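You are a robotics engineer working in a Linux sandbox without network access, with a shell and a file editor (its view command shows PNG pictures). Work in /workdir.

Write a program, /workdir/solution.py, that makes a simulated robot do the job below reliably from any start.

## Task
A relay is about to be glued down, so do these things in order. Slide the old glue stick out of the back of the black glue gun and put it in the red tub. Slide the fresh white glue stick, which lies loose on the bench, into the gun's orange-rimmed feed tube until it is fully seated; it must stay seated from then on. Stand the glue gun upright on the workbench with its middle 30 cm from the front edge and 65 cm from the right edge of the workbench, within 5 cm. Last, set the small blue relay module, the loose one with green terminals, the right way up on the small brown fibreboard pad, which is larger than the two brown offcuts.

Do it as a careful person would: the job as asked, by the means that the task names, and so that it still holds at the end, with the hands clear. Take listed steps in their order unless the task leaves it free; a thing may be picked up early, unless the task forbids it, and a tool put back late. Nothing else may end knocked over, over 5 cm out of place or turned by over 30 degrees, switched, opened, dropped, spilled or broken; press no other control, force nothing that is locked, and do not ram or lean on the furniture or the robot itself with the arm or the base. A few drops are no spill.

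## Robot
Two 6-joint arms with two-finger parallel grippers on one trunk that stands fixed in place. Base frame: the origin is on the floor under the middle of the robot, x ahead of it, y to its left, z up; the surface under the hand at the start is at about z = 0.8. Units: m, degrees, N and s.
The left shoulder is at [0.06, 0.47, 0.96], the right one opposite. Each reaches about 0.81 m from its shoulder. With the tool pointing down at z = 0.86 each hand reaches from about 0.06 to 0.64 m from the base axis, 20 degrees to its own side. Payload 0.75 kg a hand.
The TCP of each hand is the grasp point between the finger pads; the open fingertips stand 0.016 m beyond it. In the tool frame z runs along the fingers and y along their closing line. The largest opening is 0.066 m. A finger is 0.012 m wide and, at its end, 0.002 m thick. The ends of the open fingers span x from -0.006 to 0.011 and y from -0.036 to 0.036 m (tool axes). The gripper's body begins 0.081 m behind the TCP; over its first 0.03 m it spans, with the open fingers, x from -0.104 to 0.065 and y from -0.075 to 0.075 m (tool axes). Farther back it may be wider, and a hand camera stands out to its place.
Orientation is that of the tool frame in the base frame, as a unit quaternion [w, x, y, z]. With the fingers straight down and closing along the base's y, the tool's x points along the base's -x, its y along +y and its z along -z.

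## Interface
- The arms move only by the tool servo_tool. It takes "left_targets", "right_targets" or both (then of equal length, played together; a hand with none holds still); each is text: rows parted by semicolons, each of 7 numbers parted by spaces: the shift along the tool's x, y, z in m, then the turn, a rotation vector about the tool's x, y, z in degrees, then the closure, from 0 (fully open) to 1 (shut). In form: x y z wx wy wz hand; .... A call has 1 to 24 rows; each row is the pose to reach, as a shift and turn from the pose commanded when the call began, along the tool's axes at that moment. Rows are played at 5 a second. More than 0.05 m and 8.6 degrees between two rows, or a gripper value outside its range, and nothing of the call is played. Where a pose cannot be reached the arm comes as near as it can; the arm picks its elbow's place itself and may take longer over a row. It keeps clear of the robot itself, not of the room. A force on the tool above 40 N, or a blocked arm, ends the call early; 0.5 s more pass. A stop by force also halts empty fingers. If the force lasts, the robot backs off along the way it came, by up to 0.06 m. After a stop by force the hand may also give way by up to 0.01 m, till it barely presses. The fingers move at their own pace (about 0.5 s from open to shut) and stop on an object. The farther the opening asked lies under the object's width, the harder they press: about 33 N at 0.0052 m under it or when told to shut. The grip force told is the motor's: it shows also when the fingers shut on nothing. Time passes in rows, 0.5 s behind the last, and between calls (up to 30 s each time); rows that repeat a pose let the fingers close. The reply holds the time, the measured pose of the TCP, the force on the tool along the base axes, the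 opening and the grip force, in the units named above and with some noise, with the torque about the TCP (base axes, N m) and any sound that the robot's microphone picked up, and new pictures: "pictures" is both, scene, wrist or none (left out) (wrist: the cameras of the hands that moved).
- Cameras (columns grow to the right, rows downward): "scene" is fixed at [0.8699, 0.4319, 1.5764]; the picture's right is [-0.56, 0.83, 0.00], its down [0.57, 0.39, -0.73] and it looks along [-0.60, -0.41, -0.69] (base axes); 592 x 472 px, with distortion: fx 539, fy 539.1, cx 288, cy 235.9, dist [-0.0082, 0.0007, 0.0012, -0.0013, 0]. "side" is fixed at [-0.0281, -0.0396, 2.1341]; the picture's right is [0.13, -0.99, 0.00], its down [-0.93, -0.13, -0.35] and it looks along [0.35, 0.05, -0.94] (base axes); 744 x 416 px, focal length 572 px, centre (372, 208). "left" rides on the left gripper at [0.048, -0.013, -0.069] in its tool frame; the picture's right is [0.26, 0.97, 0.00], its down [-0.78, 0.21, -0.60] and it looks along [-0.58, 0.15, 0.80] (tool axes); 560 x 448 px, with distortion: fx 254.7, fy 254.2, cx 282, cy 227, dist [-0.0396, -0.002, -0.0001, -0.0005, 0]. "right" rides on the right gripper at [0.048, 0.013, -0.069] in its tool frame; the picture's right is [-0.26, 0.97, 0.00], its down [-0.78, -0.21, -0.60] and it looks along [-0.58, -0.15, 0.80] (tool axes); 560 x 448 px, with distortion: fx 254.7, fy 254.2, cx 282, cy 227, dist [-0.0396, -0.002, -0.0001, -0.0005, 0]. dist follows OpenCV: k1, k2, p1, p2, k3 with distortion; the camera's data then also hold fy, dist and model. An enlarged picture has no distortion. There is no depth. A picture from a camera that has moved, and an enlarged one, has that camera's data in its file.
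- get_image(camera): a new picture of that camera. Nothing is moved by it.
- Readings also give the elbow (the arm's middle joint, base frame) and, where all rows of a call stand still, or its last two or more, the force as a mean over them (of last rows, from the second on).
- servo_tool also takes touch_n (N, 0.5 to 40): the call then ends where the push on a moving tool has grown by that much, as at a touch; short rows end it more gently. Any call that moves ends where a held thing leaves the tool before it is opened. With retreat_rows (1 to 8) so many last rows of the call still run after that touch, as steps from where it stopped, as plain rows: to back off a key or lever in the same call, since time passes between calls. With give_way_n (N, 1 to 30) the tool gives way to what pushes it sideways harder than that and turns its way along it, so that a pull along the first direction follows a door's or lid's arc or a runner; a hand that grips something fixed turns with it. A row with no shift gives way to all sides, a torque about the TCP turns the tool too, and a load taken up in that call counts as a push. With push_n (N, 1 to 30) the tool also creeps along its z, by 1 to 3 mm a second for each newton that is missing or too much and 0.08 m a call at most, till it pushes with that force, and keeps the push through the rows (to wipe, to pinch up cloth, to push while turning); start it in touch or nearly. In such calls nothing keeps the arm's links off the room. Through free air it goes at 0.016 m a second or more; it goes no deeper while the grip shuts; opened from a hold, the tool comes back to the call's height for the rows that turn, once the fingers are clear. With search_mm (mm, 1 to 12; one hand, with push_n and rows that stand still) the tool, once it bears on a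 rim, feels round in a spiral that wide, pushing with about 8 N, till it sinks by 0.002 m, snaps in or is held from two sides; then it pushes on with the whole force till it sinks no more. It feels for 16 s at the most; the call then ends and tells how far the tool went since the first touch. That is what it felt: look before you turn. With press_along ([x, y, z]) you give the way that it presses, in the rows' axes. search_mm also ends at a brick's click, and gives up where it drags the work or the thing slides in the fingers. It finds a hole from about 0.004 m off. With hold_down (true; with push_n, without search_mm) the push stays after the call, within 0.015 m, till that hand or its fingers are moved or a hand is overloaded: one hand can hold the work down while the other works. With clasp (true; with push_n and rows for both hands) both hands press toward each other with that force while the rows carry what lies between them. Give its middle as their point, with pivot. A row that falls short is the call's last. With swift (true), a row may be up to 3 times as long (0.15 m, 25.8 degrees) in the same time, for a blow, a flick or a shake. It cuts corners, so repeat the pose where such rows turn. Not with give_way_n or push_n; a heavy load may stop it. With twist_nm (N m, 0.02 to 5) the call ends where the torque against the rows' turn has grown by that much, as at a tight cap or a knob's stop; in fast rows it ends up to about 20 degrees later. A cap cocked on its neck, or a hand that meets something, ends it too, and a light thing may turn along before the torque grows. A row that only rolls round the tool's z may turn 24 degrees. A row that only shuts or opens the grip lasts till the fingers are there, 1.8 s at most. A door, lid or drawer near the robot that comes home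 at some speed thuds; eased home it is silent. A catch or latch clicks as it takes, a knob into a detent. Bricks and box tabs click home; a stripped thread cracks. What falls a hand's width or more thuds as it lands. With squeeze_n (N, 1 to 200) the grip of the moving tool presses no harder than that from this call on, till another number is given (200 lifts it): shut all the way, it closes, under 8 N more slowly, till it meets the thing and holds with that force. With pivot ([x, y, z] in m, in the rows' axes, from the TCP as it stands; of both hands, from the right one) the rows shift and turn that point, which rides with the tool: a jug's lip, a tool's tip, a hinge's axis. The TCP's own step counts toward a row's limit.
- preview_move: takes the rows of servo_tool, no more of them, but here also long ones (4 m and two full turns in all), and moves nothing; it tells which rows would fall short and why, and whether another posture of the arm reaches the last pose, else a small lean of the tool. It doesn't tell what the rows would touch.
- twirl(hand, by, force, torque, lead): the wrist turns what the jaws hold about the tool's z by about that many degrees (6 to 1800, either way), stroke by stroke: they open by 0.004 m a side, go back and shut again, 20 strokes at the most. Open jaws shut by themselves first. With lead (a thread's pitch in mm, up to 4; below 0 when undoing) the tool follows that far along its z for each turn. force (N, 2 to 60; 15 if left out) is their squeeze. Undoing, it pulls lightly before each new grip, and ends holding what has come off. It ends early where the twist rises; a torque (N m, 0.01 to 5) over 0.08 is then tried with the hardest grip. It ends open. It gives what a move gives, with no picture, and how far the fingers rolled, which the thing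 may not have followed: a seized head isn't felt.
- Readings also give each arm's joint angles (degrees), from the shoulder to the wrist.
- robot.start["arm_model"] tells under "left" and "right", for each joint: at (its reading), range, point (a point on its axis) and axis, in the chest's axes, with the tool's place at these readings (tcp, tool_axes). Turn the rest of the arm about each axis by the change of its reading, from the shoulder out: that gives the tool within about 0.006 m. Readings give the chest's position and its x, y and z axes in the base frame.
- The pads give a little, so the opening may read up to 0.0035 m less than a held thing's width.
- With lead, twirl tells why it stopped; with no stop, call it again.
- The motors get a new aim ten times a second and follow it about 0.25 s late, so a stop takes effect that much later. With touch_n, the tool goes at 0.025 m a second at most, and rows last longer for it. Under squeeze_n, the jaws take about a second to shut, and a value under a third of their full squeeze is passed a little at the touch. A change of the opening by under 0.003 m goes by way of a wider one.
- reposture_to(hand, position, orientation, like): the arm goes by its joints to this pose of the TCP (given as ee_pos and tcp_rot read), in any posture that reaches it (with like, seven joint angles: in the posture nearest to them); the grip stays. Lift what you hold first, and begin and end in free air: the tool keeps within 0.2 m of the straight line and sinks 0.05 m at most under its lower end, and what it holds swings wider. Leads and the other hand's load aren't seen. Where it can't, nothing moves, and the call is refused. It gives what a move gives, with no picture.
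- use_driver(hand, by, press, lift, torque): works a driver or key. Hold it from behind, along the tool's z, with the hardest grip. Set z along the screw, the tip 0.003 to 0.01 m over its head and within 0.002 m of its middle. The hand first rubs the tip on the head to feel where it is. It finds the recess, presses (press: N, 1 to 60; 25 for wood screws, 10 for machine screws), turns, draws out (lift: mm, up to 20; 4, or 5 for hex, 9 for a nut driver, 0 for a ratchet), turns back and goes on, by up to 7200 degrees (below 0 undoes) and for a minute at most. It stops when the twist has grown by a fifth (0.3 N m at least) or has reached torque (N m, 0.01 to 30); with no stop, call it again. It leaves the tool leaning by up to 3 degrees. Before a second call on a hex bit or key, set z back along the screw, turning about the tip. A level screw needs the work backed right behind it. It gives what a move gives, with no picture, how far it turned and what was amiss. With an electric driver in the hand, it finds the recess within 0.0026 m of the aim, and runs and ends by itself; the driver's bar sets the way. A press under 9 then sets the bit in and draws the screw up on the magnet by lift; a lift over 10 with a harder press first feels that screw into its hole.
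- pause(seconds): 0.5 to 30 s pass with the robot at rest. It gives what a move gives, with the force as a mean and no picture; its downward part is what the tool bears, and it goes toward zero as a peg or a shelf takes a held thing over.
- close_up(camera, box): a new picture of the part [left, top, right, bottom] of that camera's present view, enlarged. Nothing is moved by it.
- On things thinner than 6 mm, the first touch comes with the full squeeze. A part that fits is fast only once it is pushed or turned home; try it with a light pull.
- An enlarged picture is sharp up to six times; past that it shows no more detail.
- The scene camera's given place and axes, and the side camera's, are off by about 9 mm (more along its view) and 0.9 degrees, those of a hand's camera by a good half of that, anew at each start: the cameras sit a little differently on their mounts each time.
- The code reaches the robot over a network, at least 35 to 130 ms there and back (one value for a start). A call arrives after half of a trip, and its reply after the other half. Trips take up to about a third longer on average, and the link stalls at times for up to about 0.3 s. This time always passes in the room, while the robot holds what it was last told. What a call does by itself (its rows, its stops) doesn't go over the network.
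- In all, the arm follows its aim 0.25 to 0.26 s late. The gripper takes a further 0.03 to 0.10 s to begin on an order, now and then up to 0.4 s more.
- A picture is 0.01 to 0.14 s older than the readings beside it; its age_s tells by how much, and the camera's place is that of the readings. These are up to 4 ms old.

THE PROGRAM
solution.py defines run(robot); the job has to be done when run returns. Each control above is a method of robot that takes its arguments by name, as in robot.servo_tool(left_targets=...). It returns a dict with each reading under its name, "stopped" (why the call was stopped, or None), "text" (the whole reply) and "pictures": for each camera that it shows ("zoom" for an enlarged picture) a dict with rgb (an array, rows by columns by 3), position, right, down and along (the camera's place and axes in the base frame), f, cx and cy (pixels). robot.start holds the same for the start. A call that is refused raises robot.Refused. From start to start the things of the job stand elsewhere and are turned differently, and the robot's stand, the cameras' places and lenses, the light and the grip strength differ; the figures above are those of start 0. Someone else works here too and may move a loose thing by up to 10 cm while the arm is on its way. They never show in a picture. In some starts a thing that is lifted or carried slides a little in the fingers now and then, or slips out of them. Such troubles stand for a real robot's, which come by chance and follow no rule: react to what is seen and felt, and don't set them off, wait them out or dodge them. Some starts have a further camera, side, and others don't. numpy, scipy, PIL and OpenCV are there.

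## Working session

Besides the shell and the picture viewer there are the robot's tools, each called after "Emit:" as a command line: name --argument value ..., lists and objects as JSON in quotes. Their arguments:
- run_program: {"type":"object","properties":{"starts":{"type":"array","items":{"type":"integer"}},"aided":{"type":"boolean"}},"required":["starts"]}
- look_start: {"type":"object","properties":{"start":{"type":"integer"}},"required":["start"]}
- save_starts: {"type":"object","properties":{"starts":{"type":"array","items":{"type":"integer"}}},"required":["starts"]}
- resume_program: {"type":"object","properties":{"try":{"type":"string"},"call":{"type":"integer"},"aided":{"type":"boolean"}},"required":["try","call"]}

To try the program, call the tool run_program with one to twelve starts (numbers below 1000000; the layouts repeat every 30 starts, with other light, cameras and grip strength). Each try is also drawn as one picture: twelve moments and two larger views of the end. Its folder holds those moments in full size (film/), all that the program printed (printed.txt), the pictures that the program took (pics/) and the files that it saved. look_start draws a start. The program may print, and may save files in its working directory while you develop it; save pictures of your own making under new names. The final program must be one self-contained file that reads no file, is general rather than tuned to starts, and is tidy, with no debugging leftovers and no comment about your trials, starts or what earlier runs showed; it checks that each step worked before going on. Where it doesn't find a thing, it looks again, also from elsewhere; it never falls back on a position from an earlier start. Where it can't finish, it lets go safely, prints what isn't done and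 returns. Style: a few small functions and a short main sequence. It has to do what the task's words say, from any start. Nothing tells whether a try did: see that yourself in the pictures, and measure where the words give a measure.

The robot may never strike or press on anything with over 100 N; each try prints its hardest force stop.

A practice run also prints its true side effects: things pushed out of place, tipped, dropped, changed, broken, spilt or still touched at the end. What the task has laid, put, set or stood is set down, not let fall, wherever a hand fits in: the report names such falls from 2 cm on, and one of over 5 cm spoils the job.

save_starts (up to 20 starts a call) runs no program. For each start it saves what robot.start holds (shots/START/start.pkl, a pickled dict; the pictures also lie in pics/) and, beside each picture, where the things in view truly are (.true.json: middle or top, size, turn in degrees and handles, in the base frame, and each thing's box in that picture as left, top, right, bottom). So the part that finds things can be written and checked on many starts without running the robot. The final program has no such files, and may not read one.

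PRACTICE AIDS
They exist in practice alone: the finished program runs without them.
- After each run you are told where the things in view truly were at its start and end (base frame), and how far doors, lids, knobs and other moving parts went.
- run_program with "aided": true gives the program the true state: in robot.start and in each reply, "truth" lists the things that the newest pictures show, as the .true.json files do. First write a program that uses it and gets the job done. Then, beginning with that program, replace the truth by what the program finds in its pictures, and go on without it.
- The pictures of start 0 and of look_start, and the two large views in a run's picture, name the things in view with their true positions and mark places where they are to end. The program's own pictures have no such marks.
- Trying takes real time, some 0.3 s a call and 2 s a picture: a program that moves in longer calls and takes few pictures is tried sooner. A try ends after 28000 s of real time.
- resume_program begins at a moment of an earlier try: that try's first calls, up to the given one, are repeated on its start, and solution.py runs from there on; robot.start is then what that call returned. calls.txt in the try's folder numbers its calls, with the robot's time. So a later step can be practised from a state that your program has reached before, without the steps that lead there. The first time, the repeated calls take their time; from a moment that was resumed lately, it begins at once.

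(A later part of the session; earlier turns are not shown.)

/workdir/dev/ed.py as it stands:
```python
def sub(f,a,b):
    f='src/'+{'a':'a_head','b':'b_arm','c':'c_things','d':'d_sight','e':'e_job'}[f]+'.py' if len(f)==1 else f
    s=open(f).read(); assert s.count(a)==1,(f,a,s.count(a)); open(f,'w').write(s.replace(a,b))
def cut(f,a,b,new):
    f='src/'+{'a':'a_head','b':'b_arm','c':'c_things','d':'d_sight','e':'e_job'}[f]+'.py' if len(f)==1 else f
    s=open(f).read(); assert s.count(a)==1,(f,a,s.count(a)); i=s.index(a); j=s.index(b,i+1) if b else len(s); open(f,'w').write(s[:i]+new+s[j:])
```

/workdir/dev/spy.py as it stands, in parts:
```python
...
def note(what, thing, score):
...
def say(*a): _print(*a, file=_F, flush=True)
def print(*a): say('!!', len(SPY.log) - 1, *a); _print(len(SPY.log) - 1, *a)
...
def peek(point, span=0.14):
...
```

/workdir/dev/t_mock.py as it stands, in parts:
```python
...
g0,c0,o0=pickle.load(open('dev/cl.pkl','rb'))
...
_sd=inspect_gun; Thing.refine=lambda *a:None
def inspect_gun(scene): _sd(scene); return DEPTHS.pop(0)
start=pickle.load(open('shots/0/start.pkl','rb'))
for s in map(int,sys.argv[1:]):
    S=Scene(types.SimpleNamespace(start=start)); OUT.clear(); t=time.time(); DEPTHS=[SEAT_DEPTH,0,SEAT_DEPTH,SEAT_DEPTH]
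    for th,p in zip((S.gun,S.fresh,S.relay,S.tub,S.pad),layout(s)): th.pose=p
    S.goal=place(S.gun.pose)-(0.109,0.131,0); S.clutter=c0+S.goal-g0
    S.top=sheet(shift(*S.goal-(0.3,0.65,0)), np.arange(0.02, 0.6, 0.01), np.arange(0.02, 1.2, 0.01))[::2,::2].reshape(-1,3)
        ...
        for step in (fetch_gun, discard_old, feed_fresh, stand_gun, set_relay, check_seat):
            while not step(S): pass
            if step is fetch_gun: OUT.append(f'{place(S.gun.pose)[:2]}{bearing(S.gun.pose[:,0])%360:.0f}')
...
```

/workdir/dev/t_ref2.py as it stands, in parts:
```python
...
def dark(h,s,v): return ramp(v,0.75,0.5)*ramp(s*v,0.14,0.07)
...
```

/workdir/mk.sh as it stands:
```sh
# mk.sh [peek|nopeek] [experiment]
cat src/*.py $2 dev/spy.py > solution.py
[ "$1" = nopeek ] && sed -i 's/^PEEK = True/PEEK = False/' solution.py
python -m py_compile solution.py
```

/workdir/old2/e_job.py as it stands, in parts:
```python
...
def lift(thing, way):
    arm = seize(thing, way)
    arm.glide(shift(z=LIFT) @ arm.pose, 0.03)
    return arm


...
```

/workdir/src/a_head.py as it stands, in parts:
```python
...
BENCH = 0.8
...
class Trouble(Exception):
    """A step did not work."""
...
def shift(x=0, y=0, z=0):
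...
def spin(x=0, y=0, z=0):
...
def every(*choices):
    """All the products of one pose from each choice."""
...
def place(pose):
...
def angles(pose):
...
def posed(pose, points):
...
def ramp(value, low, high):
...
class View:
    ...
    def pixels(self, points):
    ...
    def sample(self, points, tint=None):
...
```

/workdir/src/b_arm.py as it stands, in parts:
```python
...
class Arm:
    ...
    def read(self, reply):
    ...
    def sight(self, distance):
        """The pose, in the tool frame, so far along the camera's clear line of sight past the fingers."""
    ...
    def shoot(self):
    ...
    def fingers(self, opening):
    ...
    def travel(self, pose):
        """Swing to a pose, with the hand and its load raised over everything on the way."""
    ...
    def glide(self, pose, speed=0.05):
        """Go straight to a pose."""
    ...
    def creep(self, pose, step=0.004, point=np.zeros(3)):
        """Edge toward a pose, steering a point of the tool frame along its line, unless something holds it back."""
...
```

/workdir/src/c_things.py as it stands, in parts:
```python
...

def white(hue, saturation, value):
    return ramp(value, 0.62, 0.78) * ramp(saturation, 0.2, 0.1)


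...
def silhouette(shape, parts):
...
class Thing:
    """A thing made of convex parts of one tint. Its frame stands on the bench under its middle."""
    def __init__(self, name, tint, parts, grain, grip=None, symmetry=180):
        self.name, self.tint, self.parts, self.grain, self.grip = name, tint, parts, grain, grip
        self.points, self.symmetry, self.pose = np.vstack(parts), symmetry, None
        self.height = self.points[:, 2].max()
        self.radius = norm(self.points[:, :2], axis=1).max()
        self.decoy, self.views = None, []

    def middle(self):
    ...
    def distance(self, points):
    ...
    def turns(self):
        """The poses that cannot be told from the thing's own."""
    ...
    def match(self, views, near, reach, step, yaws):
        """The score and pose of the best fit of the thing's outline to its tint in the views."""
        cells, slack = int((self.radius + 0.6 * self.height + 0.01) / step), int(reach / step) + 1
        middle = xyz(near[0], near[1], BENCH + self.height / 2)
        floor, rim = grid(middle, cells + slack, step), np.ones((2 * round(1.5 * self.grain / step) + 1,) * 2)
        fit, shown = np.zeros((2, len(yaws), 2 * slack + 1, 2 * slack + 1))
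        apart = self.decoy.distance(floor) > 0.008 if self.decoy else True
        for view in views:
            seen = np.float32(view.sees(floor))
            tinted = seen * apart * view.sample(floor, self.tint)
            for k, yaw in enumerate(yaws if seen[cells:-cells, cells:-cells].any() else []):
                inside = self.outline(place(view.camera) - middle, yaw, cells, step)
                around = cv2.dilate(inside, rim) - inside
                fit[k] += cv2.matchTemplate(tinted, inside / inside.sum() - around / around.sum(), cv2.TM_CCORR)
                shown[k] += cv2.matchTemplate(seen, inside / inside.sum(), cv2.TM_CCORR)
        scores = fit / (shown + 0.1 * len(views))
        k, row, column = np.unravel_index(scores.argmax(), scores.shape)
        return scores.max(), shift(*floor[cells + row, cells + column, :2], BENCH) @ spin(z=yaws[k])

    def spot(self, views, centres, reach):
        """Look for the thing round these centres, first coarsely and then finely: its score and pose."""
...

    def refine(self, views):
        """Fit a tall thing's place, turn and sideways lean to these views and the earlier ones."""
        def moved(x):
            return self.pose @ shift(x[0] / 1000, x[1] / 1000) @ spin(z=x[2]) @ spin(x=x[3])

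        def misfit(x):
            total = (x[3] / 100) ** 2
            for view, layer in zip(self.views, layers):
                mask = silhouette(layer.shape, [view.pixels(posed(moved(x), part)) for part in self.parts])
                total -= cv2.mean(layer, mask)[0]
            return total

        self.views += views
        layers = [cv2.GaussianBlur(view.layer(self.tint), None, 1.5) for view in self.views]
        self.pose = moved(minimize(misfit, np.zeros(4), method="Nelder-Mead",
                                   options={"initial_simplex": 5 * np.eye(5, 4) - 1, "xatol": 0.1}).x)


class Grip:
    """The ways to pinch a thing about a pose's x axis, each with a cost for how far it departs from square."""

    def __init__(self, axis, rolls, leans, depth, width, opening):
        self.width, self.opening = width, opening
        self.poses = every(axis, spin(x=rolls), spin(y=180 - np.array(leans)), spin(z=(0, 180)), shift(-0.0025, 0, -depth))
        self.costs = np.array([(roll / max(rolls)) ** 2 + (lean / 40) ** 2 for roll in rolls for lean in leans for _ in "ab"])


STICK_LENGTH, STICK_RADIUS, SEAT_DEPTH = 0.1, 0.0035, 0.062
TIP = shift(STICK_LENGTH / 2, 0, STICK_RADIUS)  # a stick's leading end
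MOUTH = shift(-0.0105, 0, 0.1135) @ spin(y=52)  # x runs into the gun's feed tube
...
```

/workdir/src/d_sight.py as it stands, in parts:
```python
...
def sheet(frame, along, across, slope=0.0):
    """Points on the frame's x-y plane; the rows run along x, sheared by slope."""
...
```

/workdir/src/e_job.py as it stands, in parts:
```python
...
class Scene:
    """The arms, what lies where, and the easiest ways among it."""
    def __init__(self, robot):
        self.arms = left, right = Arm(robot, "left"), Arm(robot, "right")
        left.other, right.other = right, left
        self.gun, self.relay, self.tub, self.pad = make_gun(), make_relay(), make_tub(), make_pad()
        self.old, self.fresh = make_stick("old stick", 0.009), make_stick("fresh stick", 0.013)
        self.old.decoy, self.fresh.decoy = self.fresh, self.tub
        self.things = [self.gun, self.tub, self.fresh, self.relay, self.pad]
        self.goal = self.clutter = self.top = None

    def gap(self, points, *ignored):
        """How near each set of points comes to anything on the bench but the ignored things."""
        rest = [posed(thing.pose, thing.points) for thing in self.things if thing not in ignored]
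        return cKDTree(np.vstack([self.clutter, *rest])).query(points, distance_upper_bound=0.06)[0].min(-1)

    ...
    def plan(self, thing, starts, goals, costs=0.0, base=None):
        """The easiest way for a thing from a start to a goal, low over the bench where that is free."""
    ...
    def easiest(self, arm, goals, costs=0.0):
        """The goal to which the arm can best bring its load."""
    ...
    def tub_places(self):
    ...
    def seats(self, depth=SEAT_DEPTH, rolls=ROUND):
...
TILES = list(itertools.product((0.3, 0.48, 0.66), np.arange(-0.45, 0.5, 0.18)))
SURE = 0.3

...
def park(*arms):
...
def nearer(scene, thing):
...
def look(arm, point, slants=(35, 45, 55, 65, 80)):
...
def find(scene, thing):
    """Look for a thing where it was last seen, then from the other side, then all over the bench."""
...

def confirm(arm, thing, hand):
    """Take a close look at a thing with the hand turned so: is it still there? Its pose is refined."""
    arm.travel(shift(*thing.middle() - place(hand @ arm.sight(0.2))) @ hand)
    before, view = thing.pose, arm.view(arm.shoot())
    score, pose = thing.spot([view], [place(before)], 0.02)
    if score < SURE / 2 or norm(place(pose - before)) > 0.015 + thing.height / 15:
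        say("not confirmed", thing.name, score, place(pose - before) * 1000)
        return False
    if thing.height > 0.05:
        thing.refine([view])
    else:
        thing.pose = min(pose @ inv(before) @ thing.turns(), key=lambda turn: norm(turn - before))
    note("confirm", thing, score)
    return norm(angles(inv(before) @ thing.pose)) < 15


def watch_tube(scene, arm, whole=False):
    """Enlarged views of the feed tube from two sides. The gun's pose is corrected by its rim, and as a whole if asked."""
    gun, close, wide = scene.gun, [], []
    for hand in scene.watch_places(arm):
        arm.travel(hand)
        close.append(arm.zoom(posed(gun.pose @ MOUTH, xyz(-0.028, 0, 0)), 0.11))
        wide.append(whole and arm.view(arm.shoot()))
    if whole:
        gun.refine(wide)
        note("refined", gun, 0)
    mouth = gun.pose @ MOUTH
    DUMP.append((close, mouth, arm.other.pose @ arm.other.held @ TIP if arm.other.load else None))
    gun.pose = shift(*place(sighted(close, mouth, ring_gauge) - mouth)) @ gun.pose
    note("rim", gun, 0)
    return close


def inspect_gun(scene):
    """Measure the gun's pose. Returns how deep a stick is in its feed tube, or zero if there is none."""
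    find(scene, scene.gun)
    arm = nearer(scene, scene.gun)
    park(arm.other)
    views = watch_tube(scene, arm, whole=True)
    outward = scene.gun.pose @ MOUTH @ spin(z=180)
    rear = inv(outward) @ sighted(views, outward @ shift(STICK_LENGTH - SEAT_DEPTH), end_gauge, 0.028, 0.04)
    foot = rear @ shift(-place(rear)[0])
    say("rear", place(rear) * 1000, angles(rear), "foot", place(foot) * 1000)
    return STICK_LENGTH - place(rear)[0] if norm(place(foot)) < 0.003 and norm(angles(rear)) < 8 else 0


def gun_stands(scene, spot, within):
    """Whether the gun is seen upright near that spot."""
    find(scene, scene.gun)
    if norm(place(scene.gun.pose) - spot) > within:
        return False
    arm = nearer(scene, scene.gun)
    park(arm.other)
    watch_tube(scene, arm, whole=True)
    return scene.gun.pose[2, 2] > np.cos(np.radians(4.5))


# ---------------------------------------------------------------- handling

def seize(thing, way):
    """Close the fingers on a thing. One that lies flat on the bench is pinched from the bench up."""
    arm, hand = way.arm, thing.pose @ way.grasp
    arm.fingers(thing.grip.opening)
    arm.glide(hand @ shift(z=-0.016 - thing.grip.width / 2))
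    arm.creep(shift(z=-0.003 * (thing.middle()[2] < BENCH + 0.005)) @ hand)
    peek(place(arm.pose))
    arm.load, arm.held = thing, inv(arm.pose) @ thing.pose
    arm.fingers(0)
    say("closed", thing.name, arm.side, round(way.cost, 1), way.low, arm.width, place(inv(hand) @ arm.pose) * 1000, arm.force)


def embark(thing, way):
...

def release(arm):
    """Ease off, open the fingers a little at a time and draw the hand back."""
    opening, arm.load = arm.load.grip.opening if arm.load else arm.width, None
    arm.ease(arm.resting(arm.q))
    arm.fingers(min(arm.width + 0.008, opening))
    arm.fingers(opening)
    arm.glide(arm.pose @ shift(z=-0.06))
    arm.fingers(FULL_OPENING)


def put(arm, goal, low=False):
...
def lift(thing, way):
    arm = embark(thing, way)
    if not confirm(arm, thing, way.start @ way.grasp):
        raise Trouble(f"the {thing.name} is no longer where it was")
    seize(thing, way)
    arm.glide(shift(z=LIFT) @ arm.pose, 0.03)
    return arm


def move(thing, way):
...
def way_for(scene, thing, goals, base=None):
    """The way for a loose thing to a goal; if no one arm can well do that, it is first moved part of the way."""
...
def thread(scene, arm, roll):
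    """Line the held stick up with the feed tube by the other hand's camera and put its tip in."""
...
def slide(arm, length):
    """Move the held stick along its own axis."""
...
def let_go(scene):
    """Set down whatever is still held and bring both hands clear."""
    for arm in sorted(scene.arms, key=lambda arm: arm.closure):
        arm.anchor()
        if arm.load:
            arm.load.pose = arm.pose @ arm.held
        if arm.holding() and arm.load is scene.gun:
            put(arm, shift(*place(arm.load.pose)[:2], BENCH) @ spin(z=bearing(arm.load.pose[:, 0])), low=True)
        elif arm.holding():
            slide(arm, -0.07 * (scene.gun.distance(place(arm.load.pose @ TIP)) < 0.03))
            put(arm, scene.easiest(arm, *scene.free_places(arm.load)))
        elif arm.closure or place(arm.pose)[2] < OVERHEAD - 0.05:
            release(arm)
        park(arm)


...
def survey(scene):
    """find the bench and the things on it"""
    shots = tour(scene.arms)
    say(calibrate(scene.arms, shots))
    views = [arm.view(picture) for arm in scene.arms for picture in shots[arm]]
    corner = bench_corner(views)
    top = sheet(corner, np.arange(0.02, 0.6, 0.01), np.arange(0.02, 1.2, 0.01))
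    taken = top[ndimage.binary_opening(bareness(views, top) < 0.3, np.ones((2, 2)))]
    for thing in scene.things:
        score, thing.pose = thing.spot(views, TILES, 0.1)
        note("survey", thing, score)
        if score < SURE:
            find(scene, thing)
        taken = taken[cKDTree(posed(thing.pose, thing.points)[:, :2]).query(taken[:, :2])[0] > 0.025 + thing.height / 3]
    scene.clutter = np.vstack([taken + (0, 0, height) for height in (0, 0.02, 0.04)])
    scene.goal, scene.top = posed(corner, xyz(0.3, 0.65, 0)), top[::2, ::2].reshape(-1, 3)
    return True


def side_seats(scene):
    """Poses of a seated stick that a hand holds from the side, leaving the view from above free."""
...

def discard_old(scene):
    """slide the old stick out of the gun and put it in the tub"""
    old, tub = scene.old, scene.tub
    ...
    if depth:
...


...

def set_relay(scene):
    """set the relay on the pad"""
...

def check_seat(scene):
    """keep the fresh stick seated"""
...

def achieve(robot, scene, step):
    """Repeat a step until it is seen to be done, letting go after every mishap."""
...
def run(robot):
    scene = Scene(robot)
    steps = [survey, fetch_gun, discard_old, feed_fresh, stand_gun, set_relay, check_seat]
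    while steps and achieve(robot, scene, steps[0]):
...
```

```bash
cd /workdir && cat > /tmp/e.py <<'EOF'
exec(open('dev/ed.py').read())
sub('c','''def white(''','''def dark(hue, saturation, value):
    return ramp(value, 0.85, 0.4)


def white(''')
cut('c','    def refine(self','class Grip','''    def refine(self, views):
        """Fit a tall, dark thing's place, turn and sideways lean to these views and the earlier ones."""
        def moved(x):
            return self.pose @ shift(*x[:2] / 1000, self.height / 2) @ spin(x[2], 0, x[3]) @ shift(z=-self.height / 2)

        def contrast(view, pose):
            layer, band = view.layer(dark), np.ones((7, 7))
            mask = silhouette(layer.shape, [view.pixels(posed(pose, part)) for part in self.parts])
            return cv2.mean(layer, mask - cv2.erode(mask, band))[0] - cv2.mean(layer, cv2.dilate(mask, band) - mask)[0]

        self.views += views
        self.pose = moved(minimize(
            lambda x: (x[2] / 100) ** 2 - sum(contrast(view, moved(x)) for view in self.views), np.zeros(4),
            method="Nelder-Mead", options={"initial_simplex": 5 * np.eye(5, 4) - 1, "xatol": 0.1, "fatol": 1e-3}).x)


''')
sub('c','self.decoy, self.views = None, []','self.decoys, self.views = [], []')
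sub('c','apart = self.decoy.distance(floor) > 0.008 if self.decoy else True','apart = np.all([decoy.distance(floor) > 0.012 for decoy in self.decoys], 0)')
sub('e','''        self.old.decoy, self.fresh.decoy = self.fresh, self.tub
''','')
sub('e','self.goal = self.clutter = self.top = None','self.goal = self.top = self.depth = None')
sub('e','cKDTree(np.vstack([self.clutter, *rest]))','cKDTree(np.vstack(rest))')
sub('e','''    scene.clutter = np.vstack([taken + (0, 0, height) for height in (0, 0.02, 0.04)])
''','''    scene.add_clutter(taken)
''')
sub('e','''    def gap(self''','''    def add_clutter(self, ground):
        """Whatever else stands on the bench is to be kept clear of, and not to be mistaken for a thing of the job."""
        clutter = Thing("clutter", None, [ground + (0, 0, height) for height in (0.005, 0.022, 0.04)], None)
        clutter.pose = np.eye(4)
        self.things.append(clutter)
        self.relay.decoys = self.pad.decoys = [clutter]
        self.old.decoys, self.fresh.decoys = [clutter, self.fresh], [clutter, self.tub]

    def gap(self''')
cut('e','def confirm(','def watch_tube','''def confirm(arm, thing):
    """Is a thing still where it was, as seen from where the hand is? Its pose is refined."""
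    before, view = thing.pose, arm.view(arm.shoot())
    score, pose = thing.spot([view], [place(before)], 0.02)
    if score < SURE / 2 or norm(place(pose - before)) > 0.015 + thing.height / 15:
        say("not confirmed", thing.name, score, place(pose - before) * 1000)
        return False
    if thing.height > TALL:
        thing.refine([view])
    else:
        thing.pose = pose
        thing.pose = min(thing.turns(), key=lambda turn: norm(turn - before))
    note("confirm", thing, score)
    return norm(angles(inv(before) @ thing.pose)) < 15


def face(arm, thing, hand):
    """Bring the hand, turned as in that pose, to where it has a close look at a thing."""
    arm.travel(shift(*thing.middle() - place(hand @ arm.sight(0.2))) @ hand)
    return arm


''')
sub('e','SURE = 0.3','SURE, TALL = 0.3, 0.05')
sub('e','''    """Measure the gun's pose. Returns how deep a stick is in its feed tube, or zero if there is none."""''','''    """Measure the gun's pose and how deep a stick is in its feed tube: zero if there is none."""''')
sub('e','    return STICK_LENGTH - place(rear)[0] if','    scene.depth = STICK_LENGTH - place(rear)[0] if')
cut('e','def gun_stands','# ---------------------------------------------------------------- handling','''def gun_stands(scene, spot, within):
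    """Whether the gun is seen upright near that spot."""
    if norm(place(scene.gun.pose) - spot) > within:
        find(scene, scene.gun)
        return False
    inspect_gun(scene)
    return norm(place(scene.gun.pose) - spot) < within and scene.gun.pose[2, 2] > np.cos(np.radians(3.5))


''')
cut('e','def seize(','def release(','''def seize(thing, way, loose=True):
    """Close the fingers on a thing. One that lies flat on the bench is pinched from the bench up."""
    def check():
        if not confirm(arm, thing):
            raise Trouble(f"the {thing.name} is no longer where it was")

    if not np.isfinite(way.cost):
        raise Trouble(f"the {thing.name} is out of reach")
    arm, thing.pose = way.arm, way.start
    park(arm.other)
    face(arm, thing, thing.pose @ way.grasp)
    if loose:
        check()
    arm.fingers(thing.grip.opening)
    arm.glide(thing.pose @ way.grasp @ shift(z=-0.014 - thing.grip.width))
    if thing.height > TALL:
        check()
    hand = thing.pose @ way.grasp
    arm.creep(shift(z=-0.003 * (thing.middle()[2] < BENCH + 0.005)) @ hand)
    peek(place(arm.pose))
    arm.fingers(0)
    arm.load, arm.held = thing, inv(arm.pose) @ thing.pose
    say("closed", thing.name, arm.side, round(way.cost, 1), way.low, arm.width, place(inv(hand) @ arm.pose) * 1000, arm.force)
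    return arm


''')
sub('e','''    arm = embark(thing, way)
    if not confirm(arm, thing, way.start @ way.grasp):
        raise Trouble(f"the {thing.name} is no longer where it was")
    seize(thing, way)
''','''    arm = seize(thing, way)
''')
cut('e','def discard_old(','def set_relay(','''def stick_in_tub(scene):
    find(scene, scene.tub)
    floor = sheet(scene.tub.pose @ shift(z=0.005), np.arange(-0.05, 0.05, 0.001), np.arange(-0.04, 0.04, 0.001))
    share = look(nearer(scene, scene.tub), scene.tub.middle(), (85, 90)).sample(floor, pale).mean()
    say("in tub", share)
    return share > 0.02


def discard_old(scene):
    """slide the old stick out of the gun and put it in the tub"""
    old, tub = scene.old, scene.tub
    if old.pose is not None:
        inspect_gun(scene)
    if scene.depth:
        arm = seize(old, scene.plan(old, scene.seats(scene.depth), scene.tub_places()), loose=False)
        slide(arm, -scene.depth - 0.013)
    elif stick_in_tub(scene):
        return True
    else:
        arm = lift(old, way_for(scene, old, scene.tub_places()))
    for _ in range(3):
        if confirm(face(arm, tub, scene.easiest(arm, scene.tub_places()) @ inv(arm.held)), tub):
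            break
        find(scene, tub)
        park(arm.other)
    put(arm, scene.easiest(arm, scene.tub_places()))
    return False


def feed_fresh(scene):
    """slide the fresh stick into the feed tube until it is seated"""
    fresh = scene.fresh
    inspect_gun(scene)
    if scene.depth > SEAT_DEPTH - 0.003:
        return True
    if scene.depth:
        arm = seize(fresh, scene.plan(fresh, scene.seats(scene.depth), scene.seats()), loose=False)
    else:
        way = way_for(scene, fresh, side_seats(scene))
        arm = lift(fresh, way)
        thread(scene, arm, angles(inv(scene.gun.pose @ MOUTH) @ way.goal)[0])
    slide(arm, SEAT_DEPTH - place(inv(scene.gun.pose @ MOUTH) @ arm.pose @ arm.held @ TIP)[0])
    note("slid", scene.gun, 0)
    release(arm)
    return False


def stand_gun(scene):
    """stand the glue gun at its place with the fresh stick still seated"""
    gun = scene.gun
    if gun_stands(scene, scene.goal, 0.025):
        scene.fresh.pose = scene.seats()[0]
        return feed_fresh(scene)
    move(gun, scene.plan(gun, gun.turns(), every(shift(*scene.goal), spin(z=(150, 165, 180))), 0, scene.fresh))
    return False


''')
cut('e','def check_seat(','def achieve(','')
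sub('e','set_relay, check_seat]','set_relay, stand_gun]')
EOF
python /tmp/e.py; grep -n "inspect_gun" src/e_job.py
```

```text
247:def inspect_gun(scene):
265:    inspect_gun(scene)
439:        inspect_gun(scene)
459:    inspect_gun(scene)
```

```bash
cd /workdir && cat > /tmp/e.py <<'EOF'
exec(open('dev/ed.py').read())
sub('e','''    """Measure the gun's pose and how deep a stick is in its feed tube: zero if there is none."""
''','''    """Measure the gun's pose and how deep a stick is in its feed tube (zero for none), unless that was just done."""
    if scene.depth is not None:
        return
''')
sub('e','''    if old.pose is not None:
        inspect_gun(scene)
''','''    inspect_gun(scene)
''')
sub('e','''    elif stick_in_tub(scene):''','''    elif old.pose is None:
        raise Trouble("no stick is seen in the gun")
    elif stick_in_tub(scene):''')
cut('e','def achieve(',None,'''def attempt(robot, scene, step):
    """What a step returns, or None after a mishap."""
    try:
        return step(scene)
    except (Trouble, robot.Refused) as trouble:
        print(f"While trying to {step.__doc__}: {trouble}")
        return None


def achieve(robot, scene, step):
    """Repeat a step until it is seen to be done, letting go after every mishap."""
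    for _ in range(8):
        done = attempt(robot, scene, step)
        if done:
            return True
        scene.depth = None
        if done is None and not any(attempt(robot, scene, let_go) for _ in range(3)):
            break
    return False


def run(robot):
    scene = Scene(robot)
    steps = [survey, fetch_gun, discard_old, feed_fresh, stand_gun, set_relay, stand_gun]
    while steps and achieve(robot, scene, steps[0]):
        steps.pop(0)
    achieve(robot, scene, let_go)
    for step in dict.fromkeys(steps):
        print("Not done:", step.__doc__)
''')
sub('e','''    """Set down whatever is still held and bring both hands clear."""''','''    """set down whatever is still held and bring both hands clear"""''')
sub('e','''            release(arm)
        park(arm)
''','''            release(arm)
        park(arm)
    return True
''')
sub('dev/t_mock.py','def inspect_gun(scene): _sd(scene); return DEPTHS.pop(0)','def inspect_gun(scene):\n    if scene.depth is None: _sd(scene); scene.depth=DEPTHS.pop(0)')
sub('dev/t_mock.py','[SEAT_DEPTH,0,SEAT_DEPTH,SEAT_DEPTH]','[SEAT_DEPTH,0,SEAT_DEPTH,SEAT_DEPTH,SEAT_DEPTH]')
sub('dev/t_mock.py','S.clutter=c0+S.goal-g0','S.add_clutter((c0+S.goal-g0)[c0[:,2]<0.801])')
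sub('dev/t_mock.py','check_seat','stand_gun')
EOF
python /tmp/e.py; python dev/t_mock.py 0 1 6 && sh mk.sh nopeek
```

```text
Still running in the background as job /tmp/bash_jobs.1000/6afd83758543 (pid 4299).
```

Emit:
run_program --starts '[8,10,11,12,13,14]' --aided true

```text
start 8: the program ran to its end; ended at 34 s after 22 calls; force stops 0; side effects: none; picture: runs/021_start8/film.png
truly, at the start (base frame, m): hot glue stick middle [0.621, 0.046, 0.904], turned 113.0 degrees; spent cell tub middle [0.314, -0.297, 0.82], turned -92.0 degrees; hot glue stick middle [0.464, -0.044, 0.804], turned 113.0 degrees; glue gun feed tube top [0.608, 0.075, 0.866], turned -96.0 degrees; glue gun middle [0.619, 0.051, 0.86], turned 113.0 degrees; workbench middle [0.67, 0.16, 0.4], turned -90.0 degrees; relay module middle [0.366, 0.039, 0.808], turned -67.0 degrees; fibreboard mounting pad middle [0.424, 0.189, 0.803], turned -90.0 degrees; fan test button middle [0.538, 0.198, 0.825], slid to -0.0 (shut 0.0, open 0.002); speed dial middle [0.538, 0.255, 0.829], turned to 0.0 degrees (shut 0.0, open 240.0); charge switch middle [0.538, 0.305, 0.824], turned to -12.0 degrees (shut -12.0, open 12.0); red motor wire middle [0.607, 0.193, 0.838]; test button middle [0.566, -0.289, 0.823], slid to -0.0 (shut 0.0, open 0.002); glue gun trigger middle [0.618, 0.052, 0.839], turned to -0.0 degrees (shut 0.0, open 16.0); cell tester middle [0.58, -0.26, 0.815], turned -90.0 degrees; battery board middle [0.59, 0.235, 0.822], turned -90.0 degrees
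truly, at the end (base frame, m): hot glue stick middle [0.621, 0.046, 0.904], turned 113.0 degrees; spent cell tub middle [0.314, -0.297, 0.82], turned -92.0 degrees; hot glue stick middle [0.464, -0.044, 0.804], turned 113.0 degrees; glue gun feed tube top [0.608, 0.075, 0.866], turned -96.0 degrees; glue gun middle [0.619, 0.051, 0.86], turned 113.0 degrees; workbench middle [0.67, 0.16, 0.4], turned -90.0 degrees; relay module middle [0.366, 0.039, 0.808], turned -67.0 degrees; fibreboard mounting pad middle [0.424, 0.189, 0.803], turned -90.0 degrees; cap middle [0.365, -0.55, 0.929], turned -90.0 degrees; bottle of rinse water middle [0.365, -0.55, 0.868], turned -90.0 degrees; flux cleaning toothbrush middle [0.275, -0.6, 0.808], turned -82.0 degrees; lab beaker middle [0.38, -0.655, 0.847], turned -90.0 degrees; fibreboard offcut middle [0.53, 0.5, 0.801], turned -20.0 degrees; load switch middle [0.538, 0.35, 0.824], turned to -12.0 degrees (shut -12.0, open 12.0); charge switch middle [0.538, 0.305, 0.824], turned to -12.0 degrees (shut -12.0, open 12.0); speed dial middle [0.538, 0.255, 0.829], turned to 0.0 degrees (shut 0.0, open 240.0)
truly, parts that move: fan test button slides from 0 (shut) to 2 (open) mm: -0 at the start, -0 to -0 on the way, -0 at the end; speed dial turns from 0 (shut) to 240 (open) degrees: 0 at the start, 0 to 0 on the way, 0 at the end; charge switch turns from -12 (shut) to 12 (open) degrees: -12 at the start, -12 to -12 on the way, -12 at the end; test button slides from 0 (shut) to 2 (open) mm: -0 at the start, -0 to -0 on the way, -0 at the end; glue gun trigger turns from 0 (shut) to 16 (open) degrees: -0 at the start, -0 to -0 on the way, -0 at the end; load switch turns from -12 (shut) to 12 (open) degrees: -12 at the start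, -12 to -12 on the way, -12 at the end; tester bay spring slides from -2 (shut) to 1 (open) mm: -1.6 at the start, -1.6 to -1.6 on the way, -1.6 at the end

start 10: the program ran to its end; ended at 34 s after 22 calls; force stops 0; side effects: none; picture: runs/021_start10/film.png
truly, at the start (base frame, m): hot glue stick middle [0.671, 0.096, 0.904], turned 113.0 degrees; spent cell tub middle [0.491, -0.232, 0.82], turned 136.0 degrees; hot glue stick middle [0.462, -0.021, 0.804], turned -97.0 degrees; glue gun feed tube top [0.658, 0.125, 0.866], turned -96.0 degrees; glue gun middle [0.669, 0.101, 0.86], turned 113.0 degrees; workbench middle [0.72, 0.21, 0.4], turned -90.0 degrees; relay module middle [0.328, 0.042, 0.808], turned -12.0 degrees; fibreboard mounting pad middle [0.404, 0.218, 0.803], turned 151.0 degrees; test button middle [0.616, -0.239, 0.823], slid to -0.0 (shut 0.0, open 0.002); cell tester middle [0.63, -0.21, 0.815], turned -90.0 degrees; cap middle [0.415, -0.5, 0.929], turned -90.0 degrees; bottle of rinse water middle [0.415, -0.5, 0.868], turned -90.0 degrees; fan test button middle [0.588, 0.248, 0.825], slid to -0.0 (shut 0.0, open 0.002)
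truly, at the end (base frame, m): hot glue stick middle [0.671, 0.096, 0.904], turned 113.0 degrees; spent cell tub middle [0.491, -0.232, 0.82], turned 136.0 degrees; hot glue stick middle [0.462, -0.021, 0.804], turned -97.0 degrees; glue gun feed tube top [0.658, 0.125, 0.866], turned -96.0 degrees; glue gun middle [0.669, 0.101, 0.86], turned 113.0 degrees; workbench middle [0.72, 0.21, 0.4], turned -90.0 degrees; relay module middle [0.328, 0.042, 0.808], turned -12.0 degrees; fibreboard mounting pad middle [0.404, 0.218, 0.803], turned 151.0 degrees; cap middle [0.415, -0.5, 0.929], turned -90.0 degrees; bottle of rinse water middle [0.415, -0.5, 0.868], turned -90.0 degrees; flux cleaning toothbrush middle [0.325, -0.55, 0.808], turned -82.0 degrees; lab beaker middle [0.43, -0.605, 0.847], turned -90.0 degrees; load switch middle [0.588, 0.4, 0.824], turned to -12.0 degrees (shut -12.0, open 12.0); charge switch middle [0.588, 0.355, 0.824], turned to -12.0 degrees (shut -12.0, open 12.0)
truly, parts that move: test button slides from 0 (shut) to 2 (open) mm: -0 at the start, -0 to -0 on the way, -0 at the end; fan test button slides from 0 (shut) to 2 (open) mm: -0 at the start, -0 to -0 on the way, -0 at the end; load switch turns from -12 (shut) to 12 (open) degrees: -12 at the start, -12 to -12 on the way, -12 at the end; charge switch turns from -12 (shut) to 12 (open) degrees: -12 at the start, -12 to -12 on the way, -12 at the end; glue gun trigger turns from 0 (shut) to 16 (open) degrees: -0 at the start, -0 to -0 on the way, -0 at the end; speed dial turns from 0 (shut) to 240 (open) degrees: 0 at the start, 0 to 0 on the way, 0 at the end

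start 11: the program ran to its end; ended at 34 s after 22 calls; force stops 0; side effects: none; picture: runs/021_start11/film.png
truly, at the start (base frame, m): hot glue stick middle [0.621, 0.046, 0.904], turned 113.0 degrees; spent cell tub middle [0.297, -0.237, 0.82], turned -66.0 degrees; hot glue stick middle [0.428, -0.122, 0.804], turned -22.0 degrees; glue gun feed tube top [0.608, 0.075, 0.866], turned -96.0 degrees; glue gun middle [0.619, 0.051, 0.86], turned 113.0 degrees; workbench middle [0.67, 0.16, 0.4], turned -90.0 degrees; relay module middle [0.348, -0.02, 0.808], turned -178.0 degrees; fibreboard mounting pad middle [0.417, 0.108, 0.803], turned -112.0 degrees; fan test button middle [0.538, 0.198, 0.825], slid to -0.0 (shut 0.0, open 0.002); speed dial middle [0.538, 0.255, 0.829], turned to 0.0 degrees (shut 0.0, open 240.0); charge switch middle [0.538, 0.305, 0.824], turned to -12.0 degrees (shut -12.0, open 12.0); red motor wire middle [0.607, 0.193, 0.838]; battery board middle [0.59, 0.235, 0.822], turned -90.0 degrees; glue gun trigger middle [0.618, 0.052, 0.839], turned to -0.0 degrees (shut 0.0, open 16.0); load switch middle [0.538, 0.35, 0.824], turned to -12.0 degrees (shut -12.0, open 12.0); black battery wire middle [0.626, 0.198, 0.831]
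truly, at the end (base frame, m): hot glue stick middle [0.621, 0.046, 0.904], turned 113.0 degrees; spent cell tub middle [0.297, -0.237, 0.82], turned -66.0 degrees; hot glue stick middle [0.428, -0.122, 0.804], turned -22.0 degrees; glue gun feed tube top [0.608, 0.075, 0.866], turned -96.0 degrees; glue gun middle [0.619, 0.051, 0.86], turned 113.0 degrees; workbench middle [0.67, 0.16, 0.4], turned -90.0 degrees; relay module middle [0.348, -0.02, 0.808], turned -178.0 degrees; fibreboard mounting pad middle [0.417, 0.108, 0.803], turned -112.0 degrees; cap middle [0.365, -0.55, 0.929], turned -90.0 degrees; bottle of rinse water middle [0.365, -0.55, 0.868], turned -90.0 degrees; flux cleaning toothbrush middle [0.275, -0.6, 0.808], turned -82.0 degrees; lab beaker middle [0.38, -0.655, 0.847], turned -90.0 degrees; load switch middle [0.538, 0.35, 0.824], turned to -12.0 degrees (shut -12.0, open 12.0); fibreboard offcut middle [0.53, 0.5, 0.801], turned -20.0 degrees; charge switch middle [0.538, 0.305, 0.824], turned to -12.0 degrees (shut -12.0, open 12.0); speed dial middle [0.538, 0.255, 0.829], turned to 0.0 degrees (shut 0.0, open 240.0)
truly, parts that move: fan test button slides from 0 (shut) to 2 (open) mm: -0 at the start, -0 to -0 on the way, -0 at the end; speed dial turns from 0 (shut) to 240 (open) degrees: 0 at the start, 0 to 0 on the way, 0 at the end; charge switch turns from -12 (shut) to 12 (open) degrees: -12 at the start, -12 to -12 on the way, -12 at the end; glue gun trigger turns from 0 (shut) to 16 (open) degrees: -0 at the start, -0 to -0 on the way, -0 at the end; load switch turns from -12 (shut) to 12 (open) degrees: -12 at the start, -12 to -12 on the way, -12 at the end; test button slides from 0 (shut) to 2 (open) mm: -0 at the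 start, -0 to -0 on the way, -0 at the end

start 12: the program ran to its end; ended at 35 s after 22 calls; force stops 0; side effects: none; picture: runs/021_start12/film.png
truly, at the start (base frame, m): hot glue stick middle [0.621, 0.096, 0.904], turned 113.0 degrees; spent cell tub middle [0.369, -0.212, 0.82], turned 32.0 degrees; hot glue stick middle [0.318, 0.0, 0.804], turned 173.0 degrees; glue gun feed tube top [0.608, 0.125, 0.866], turned -96.0 degrees; glue gun middle [0.619, 0.101, 0.86], turned 113.0 degrees; workbench middle [0.67, 0.21, 0.4], turned -90.0 degrees; relay module middle [0.312, 0.068, 0.808], turned 43.0 degrees; fibreboard mounting pad middle [0.352, 0.266, 0.803], turned 30.0 degrees; fan test button middle [0.538, 0.248, 0.825], slid to -0.0 (shut 0.0, open 0.002); speed dial middle [0.538, 0.305, 0.829], turned to 0.0 degrees (shut 0.0, open 240.0); red motor wire middle [0.607, 0.243, 0.838]; glue gun trigger middle [0.618, 0.102, 0.839], turned to -0.0 degrees (shut 0.0, open 16.0); charge switch middle [0.538, 0.355, 0.824], turned to -12.0 degrees (shut -12.0, open 12.0); battery board middle [0.59, 0.285, 0.822], turned -90.0 degrees; black battery wire middle [0.626, 0.248, 0.831]; lithium cell with the torn sleeve middle [0.626, 0.176, 0.814], turned 92.0 degrees
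truly, at the end (base frame, m): hot glue stick middle [0.621, 0.096, 0.904], turned 113.0 degrees; spent cell tub middle [0.369, -0.212, 0.82], turned 32.0 degrees; hot glue stick middle [0.318, 0.0, 0.804], turned 173.0 degrees; glue gun feed tube top [0.608, 0.125, 0.866], turned -96.0 degrees; glue gun middle [0.619, 0.101, 0.86], turned 113.0 degrees; workbench middle [0.67, 0.21, 0.4], turned -90.0 degrees; relay module middle [0.312, 0.068, 0.808], turned 43.0 degrees; fibreboard mounting pad middle [0.352, 0.266, 0.803], turned 30.0 degrees; cap middle [0.365, -0.5, 0.929], turned -90.0 degrees; bottle of rinse water middle [0.365, -0.5, 0.868], turned -90.0 degrees; flux cleaning toothbrush middle [0.275, -0.55, 0.808], turned -82.0 degrees; lab beaker middle [0.38, -0.605, 0.847], turned -90.0 degrees; load switch middle [0.538, 0.4, 0.824], turned to -12.0 degrees (shut -12.0, open 12.0); charge switch middle [0.538, 0.355, 0.824], turned to -12.0 degrees (shut -12.0, open 12.0); fibreboard offcut middle [0.53, 0.55, 0.801], turned -20.0 degrees; speed dial middle [0.538, 0.305, 0.829], turned to 0.0 degrees (shut 0.0, open 240.0)
truly, parts that move: fan test button slides from 0 (shut) to 2 (open) mm: -0 at the start, -0 to -0 on the way, -0 at the end; speed dial turns from 0 (shut) to 240 (open) degrees: 0 at the start, 0 to 0 on the way, 0 at the end; glue gun trigger turns from 0 (shut) to 16 (open) degrees: -0 at the start, -0 to -0 on the way, -0 at the end; charge switch turns from -12 (shut) to 12 (open) degrees: -12 at the start, -12 to -12 on the way, -12 at the end; load switch turns from -12 (shut) to 12 (open) degrees: -12 at the start, -12 to -12 on the way, -12 at the end; test button slides from 0 (shut) to 2 (open) mm: -0 at the start,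 -0 to -0 on the way, -0 at the end

start 13: the program ran to its end; ended at 35 s after 22 calls; force stops 0; side effects: none; picture: runs/021_start13/film.png
truly, at the start (base frame, m): hot glue stick middle [0.621, 0.096, 0.904], turned 113.0 degrees; spent cell tub middle [0.432, -0.221, 0.82], turned 27.0 degrees; hot glue stick middle [0.323, -0.025, 0.804], turned -80.0 degrees; glue gun feed tube top [0.608, 0.125, 0.866], turned -96.0 degrees; glue gun middle [0.619, 0.101, 0.86], turned 113.0 degrees; workbench middle [0.67, 0.21, 0.4], turned -90.0 degrees; relay module middle [0.374, -0.082, 0.808], turned -11.0 degrees; fibreboard mounting pad middle [0.424, 0.239, 0.803], turned 13.0 degrees; fan test button middle [0.538, 0.248, 0.825], slid to -0.0 (shut 0.0, open 0.002); speed dial middle [0.538, 0.305, 0.829], turned to 0.0 degrees (shut 0.0, open 240.0); red motor wire middle [0.607, 0.243, 0.838]; charge switch middle [0.538, 0.355, 0.824], turned to -12.0 degrees (shut -12.0, open 12.0); test button middle [0.566, -0.239, 0.823], slid to -0.0 (shut 0.0, open 0.002); glue gun trigger middle [0.618, 0.102, 0.839], turned to -0.0 degrees (shut 0.0, open 16.0); cell tester middle [0.58, -0.21, 0.815], turned -90.0 degrees; battery board middle [0.59, 0.285, 0.822], turned -90.0 degrees
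truly, at the end (base frame, m): hot glue stick middle [0.621, 0.096, 0.904], turned 113.0 degrees; spent cell tub middle [0.432, -0.221, 0.82], turned 27.0 degrees; hot glue stick middle [0.323, -0.025, 0.804], turned -80.0 degrees; glue gun feed tube top [0.608, 0.125, 0.866], turned -96.0 degrees; glue gun middle [0.619, 0.101, 0.86], turned 113.0 degrees; workbench middle [0.67, 0.21, 0.4], turned -90.0 degrees; relay module middle [0.374, -0.082, 0.808], turned -11.0 degrees; fibreboard mounting pad middle [0.424, 0.239, 0.803], turned 13.0 degrees; cap middle [0.365, -0.5, 0.929], turned -90.0 degrees; bottle of rinse water middle [0.365, -0.5, 0.868], turned -90.0 degrees; flux cleaning toothbrush middle [0.275, -0.55, 0.808], turned -82.0 degrees; lab beaker middle [0.38, -0.605, 0.847], turned -90.0 degrees; charge switch middle [0.538, 0.355, 0.824], turned to -12.0 degrees (shut -12.0, open 12.0); fibreboard offcut middle [0.53, 0.55, 0.801], turned -20.0 degrees; speed dial middle [0.538, 0.305, 0.829], turned to 0.0 degrees (shut 0.0, open 240.0); fan test button middle [0.538, 0.248, 0.825], slid to -0.0 (shut 0.0, open 0.002)
truly, parts that move: fan test button slides from 0 (shut) to 2 (open) mm: -0 at the start, -0 to -0 on the way, -0 at the end; speed dial turns from 0 (shut) to 240 (open) degrees: 0 at the start, 0 to 0 on the way, 0 at the end; charge switch turns from -12 (shut) to 12 (open) degrees: -12 at the start, -12 to -12 on the way, -12 at the end; test button slides from 0 (shut) to 2 (open) mm: -0 at the start, -0 to -0 on the way, -0 at the end; glue gun trigger turns from 0 (shut) to 16 (open) degrees: -0 at the start, -0 to -0 on the way, -0 at the end; tester bay spring slides from -2 (shut) to 1 (open) mm: -1.6 at the start, -1.6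 to -1.6 on the way, -1.6 at the end

start 14: the program ran to its end; ended at 34 s after 22 calls; force stops 0; side effects: none; picture: runs/021_start14/film.png
truly, at the start (base frame, m): hot glue stick middle [0.671, 0.146, 0.904], turned 113.0 degrees; spent cell tub middle [0.45, -0.174, 0.82], turned 71.0 degrees; hot glue stick middle [0.38, 0.045, 0.804], turned 174.0 degrees; glue gun feed tube top [0.658, 0.175, 0.866], turned -96.0 degrees; glue gun middle [0.669, 0.151, 0.86], turned 113.0 degrees; workbench middle [0.72, 0.26, 0.4], turned -90.0 degrees; relay module middle [0.286, 0.028, 0.808], turned 72.0 degrees; fibreboard mounting pad middle [0.358, 0.312, 0.803], turned -113.0 degrees; cap middle [0.415, -0.45, 0.929], turned -90.0 degrees; test button middle [0.616, -0.189, 0.823], slid to -0.0 (shut 0.0, open 0.002); fan test button middle [0.588, 0.298, 0.825], slid to -0.0 (shut 0.0, open 0.002); cell tester middle [0.629, -0.16, 0.815], turned -90.0 degrees; bottle of rinse water middle [0.415, -0.45, 0.868], turned -90.0 degrees; speed dial middle [0.588, 0.355, 0.829], turned to 0.0 degrees (shut 0.0, open 240.0)
truly, at the end (base frame, m): hot glue stick middle [0.671, 0.146, 0.904], turned 113.0 degrees; spent cell tub middle [0.45, -0.174, 0.82], turned 71.0 degrees; hot glue stick middle [0.38, 0.045, 0.804], turned 174.0 degrees; glue gun feed tube top [0.658, 0.175, 0.866], turned -96.0 degrees; glue gun middle [0.669, 0.151, 0.86], turned 113.0 degrees; workbench middle [0.72, 0.26, 0.4], turned -90.0 degrees; relay module middle [0.286, 0.028, 0.808], turned 72.0 degrees; fibreboard mounting pad middle [0.358, 0.312, 0.803], turned -113.0 degrees; cap middle [0.415, -0.45, 0.929], turned -90.0 degrees; bottle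 of rinse water middle [0.415, -0.45, 0.868], turned -90.0 degrees; flux cleaning toothbrush middle [0.325, -0.5, 0.808], turned -82.0 degrees; lab beaker middle [0.43, -0.555, 0.847], turned -90.0 degrees; load switch middle [0.588, 0.45, 0.824], turned to -12.0 degrees (shut -12.0, open 12.0); charge switch middle [0.588, 0.405, 0.824], turned to -12.0 degrees (shut -12.0, open 12.0); speed dial middle [0.588, 0.355, 0.829], turned to 0.0 degrees (shut 0.0, open 240.0)
truly, parts that move: test button slides from 0 (shut) to 2 (open) mm: -0 at the start, -0 to -0 on the way, -0 at the end; fan test button slides from 0 (shut) to 2 (open) mm: -0 at the start, -0 to -0 on the way, -0 at the end; speed dial turns from 0 (shut) to 240 (open) degrees: 0 at the start, 0 to 0 on the way, 0 at the end; load switch turns from -12 (shut) to 12 (open) degrees: -12 at the start, -12 to -12 on the way, -12 at the end; charge switch turns from -12 (shut) to 12 (open) degrees: -12 at the start, -12 to -12 on the way, -12 at the end; glue gun trigger turns from 0 (shut) to 16 (open) degrees: -0 at the start, -0 to -0 on the way, -0 at the end
```

```bash
cd /workdir && kill -- -$(cat /tmp/bash_jobs.1000/6afd83758543/pid); sed -i 's/while not step(S): pass/for _ in range(6):\n                if step(S): break\n                S.depth=None/' dev/t_mock.py && timeout 200 python dev/t_mock.py 0 1 6; sh mk.sh nopeek; grep -c "def run" solution.py
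```

```text
0 GLUl2_ W6/0.5 [0.39 0.01]165 OLDr11^ W6/0.5 FREl9^ W7/0.5 W7/0.5 W5/0.5 GLUl1_ W6/0.3 RELl1_ W6/0.3 3s
1 FREl4_ GLUl7_ W5/0.3 [0.42 0.02]165 OLDr11^ W5/0.3 FREl8^ W7/0.5 W8/0.5 W5/0.3 GLUr3_ W6/0.5 RELl6_ W6/0.5 4s
6 FREl5_ GLUl5_ W5/0.3 [0.42 0.03]165 OLDr11^ W5/0.3 FREl9^ W6/0.3 W7/0.5 W5/0.3 GLUl2_ W7/0.5 (dinf,s2) RELr2_ RELl1_ W8/0.5 5s
2
```

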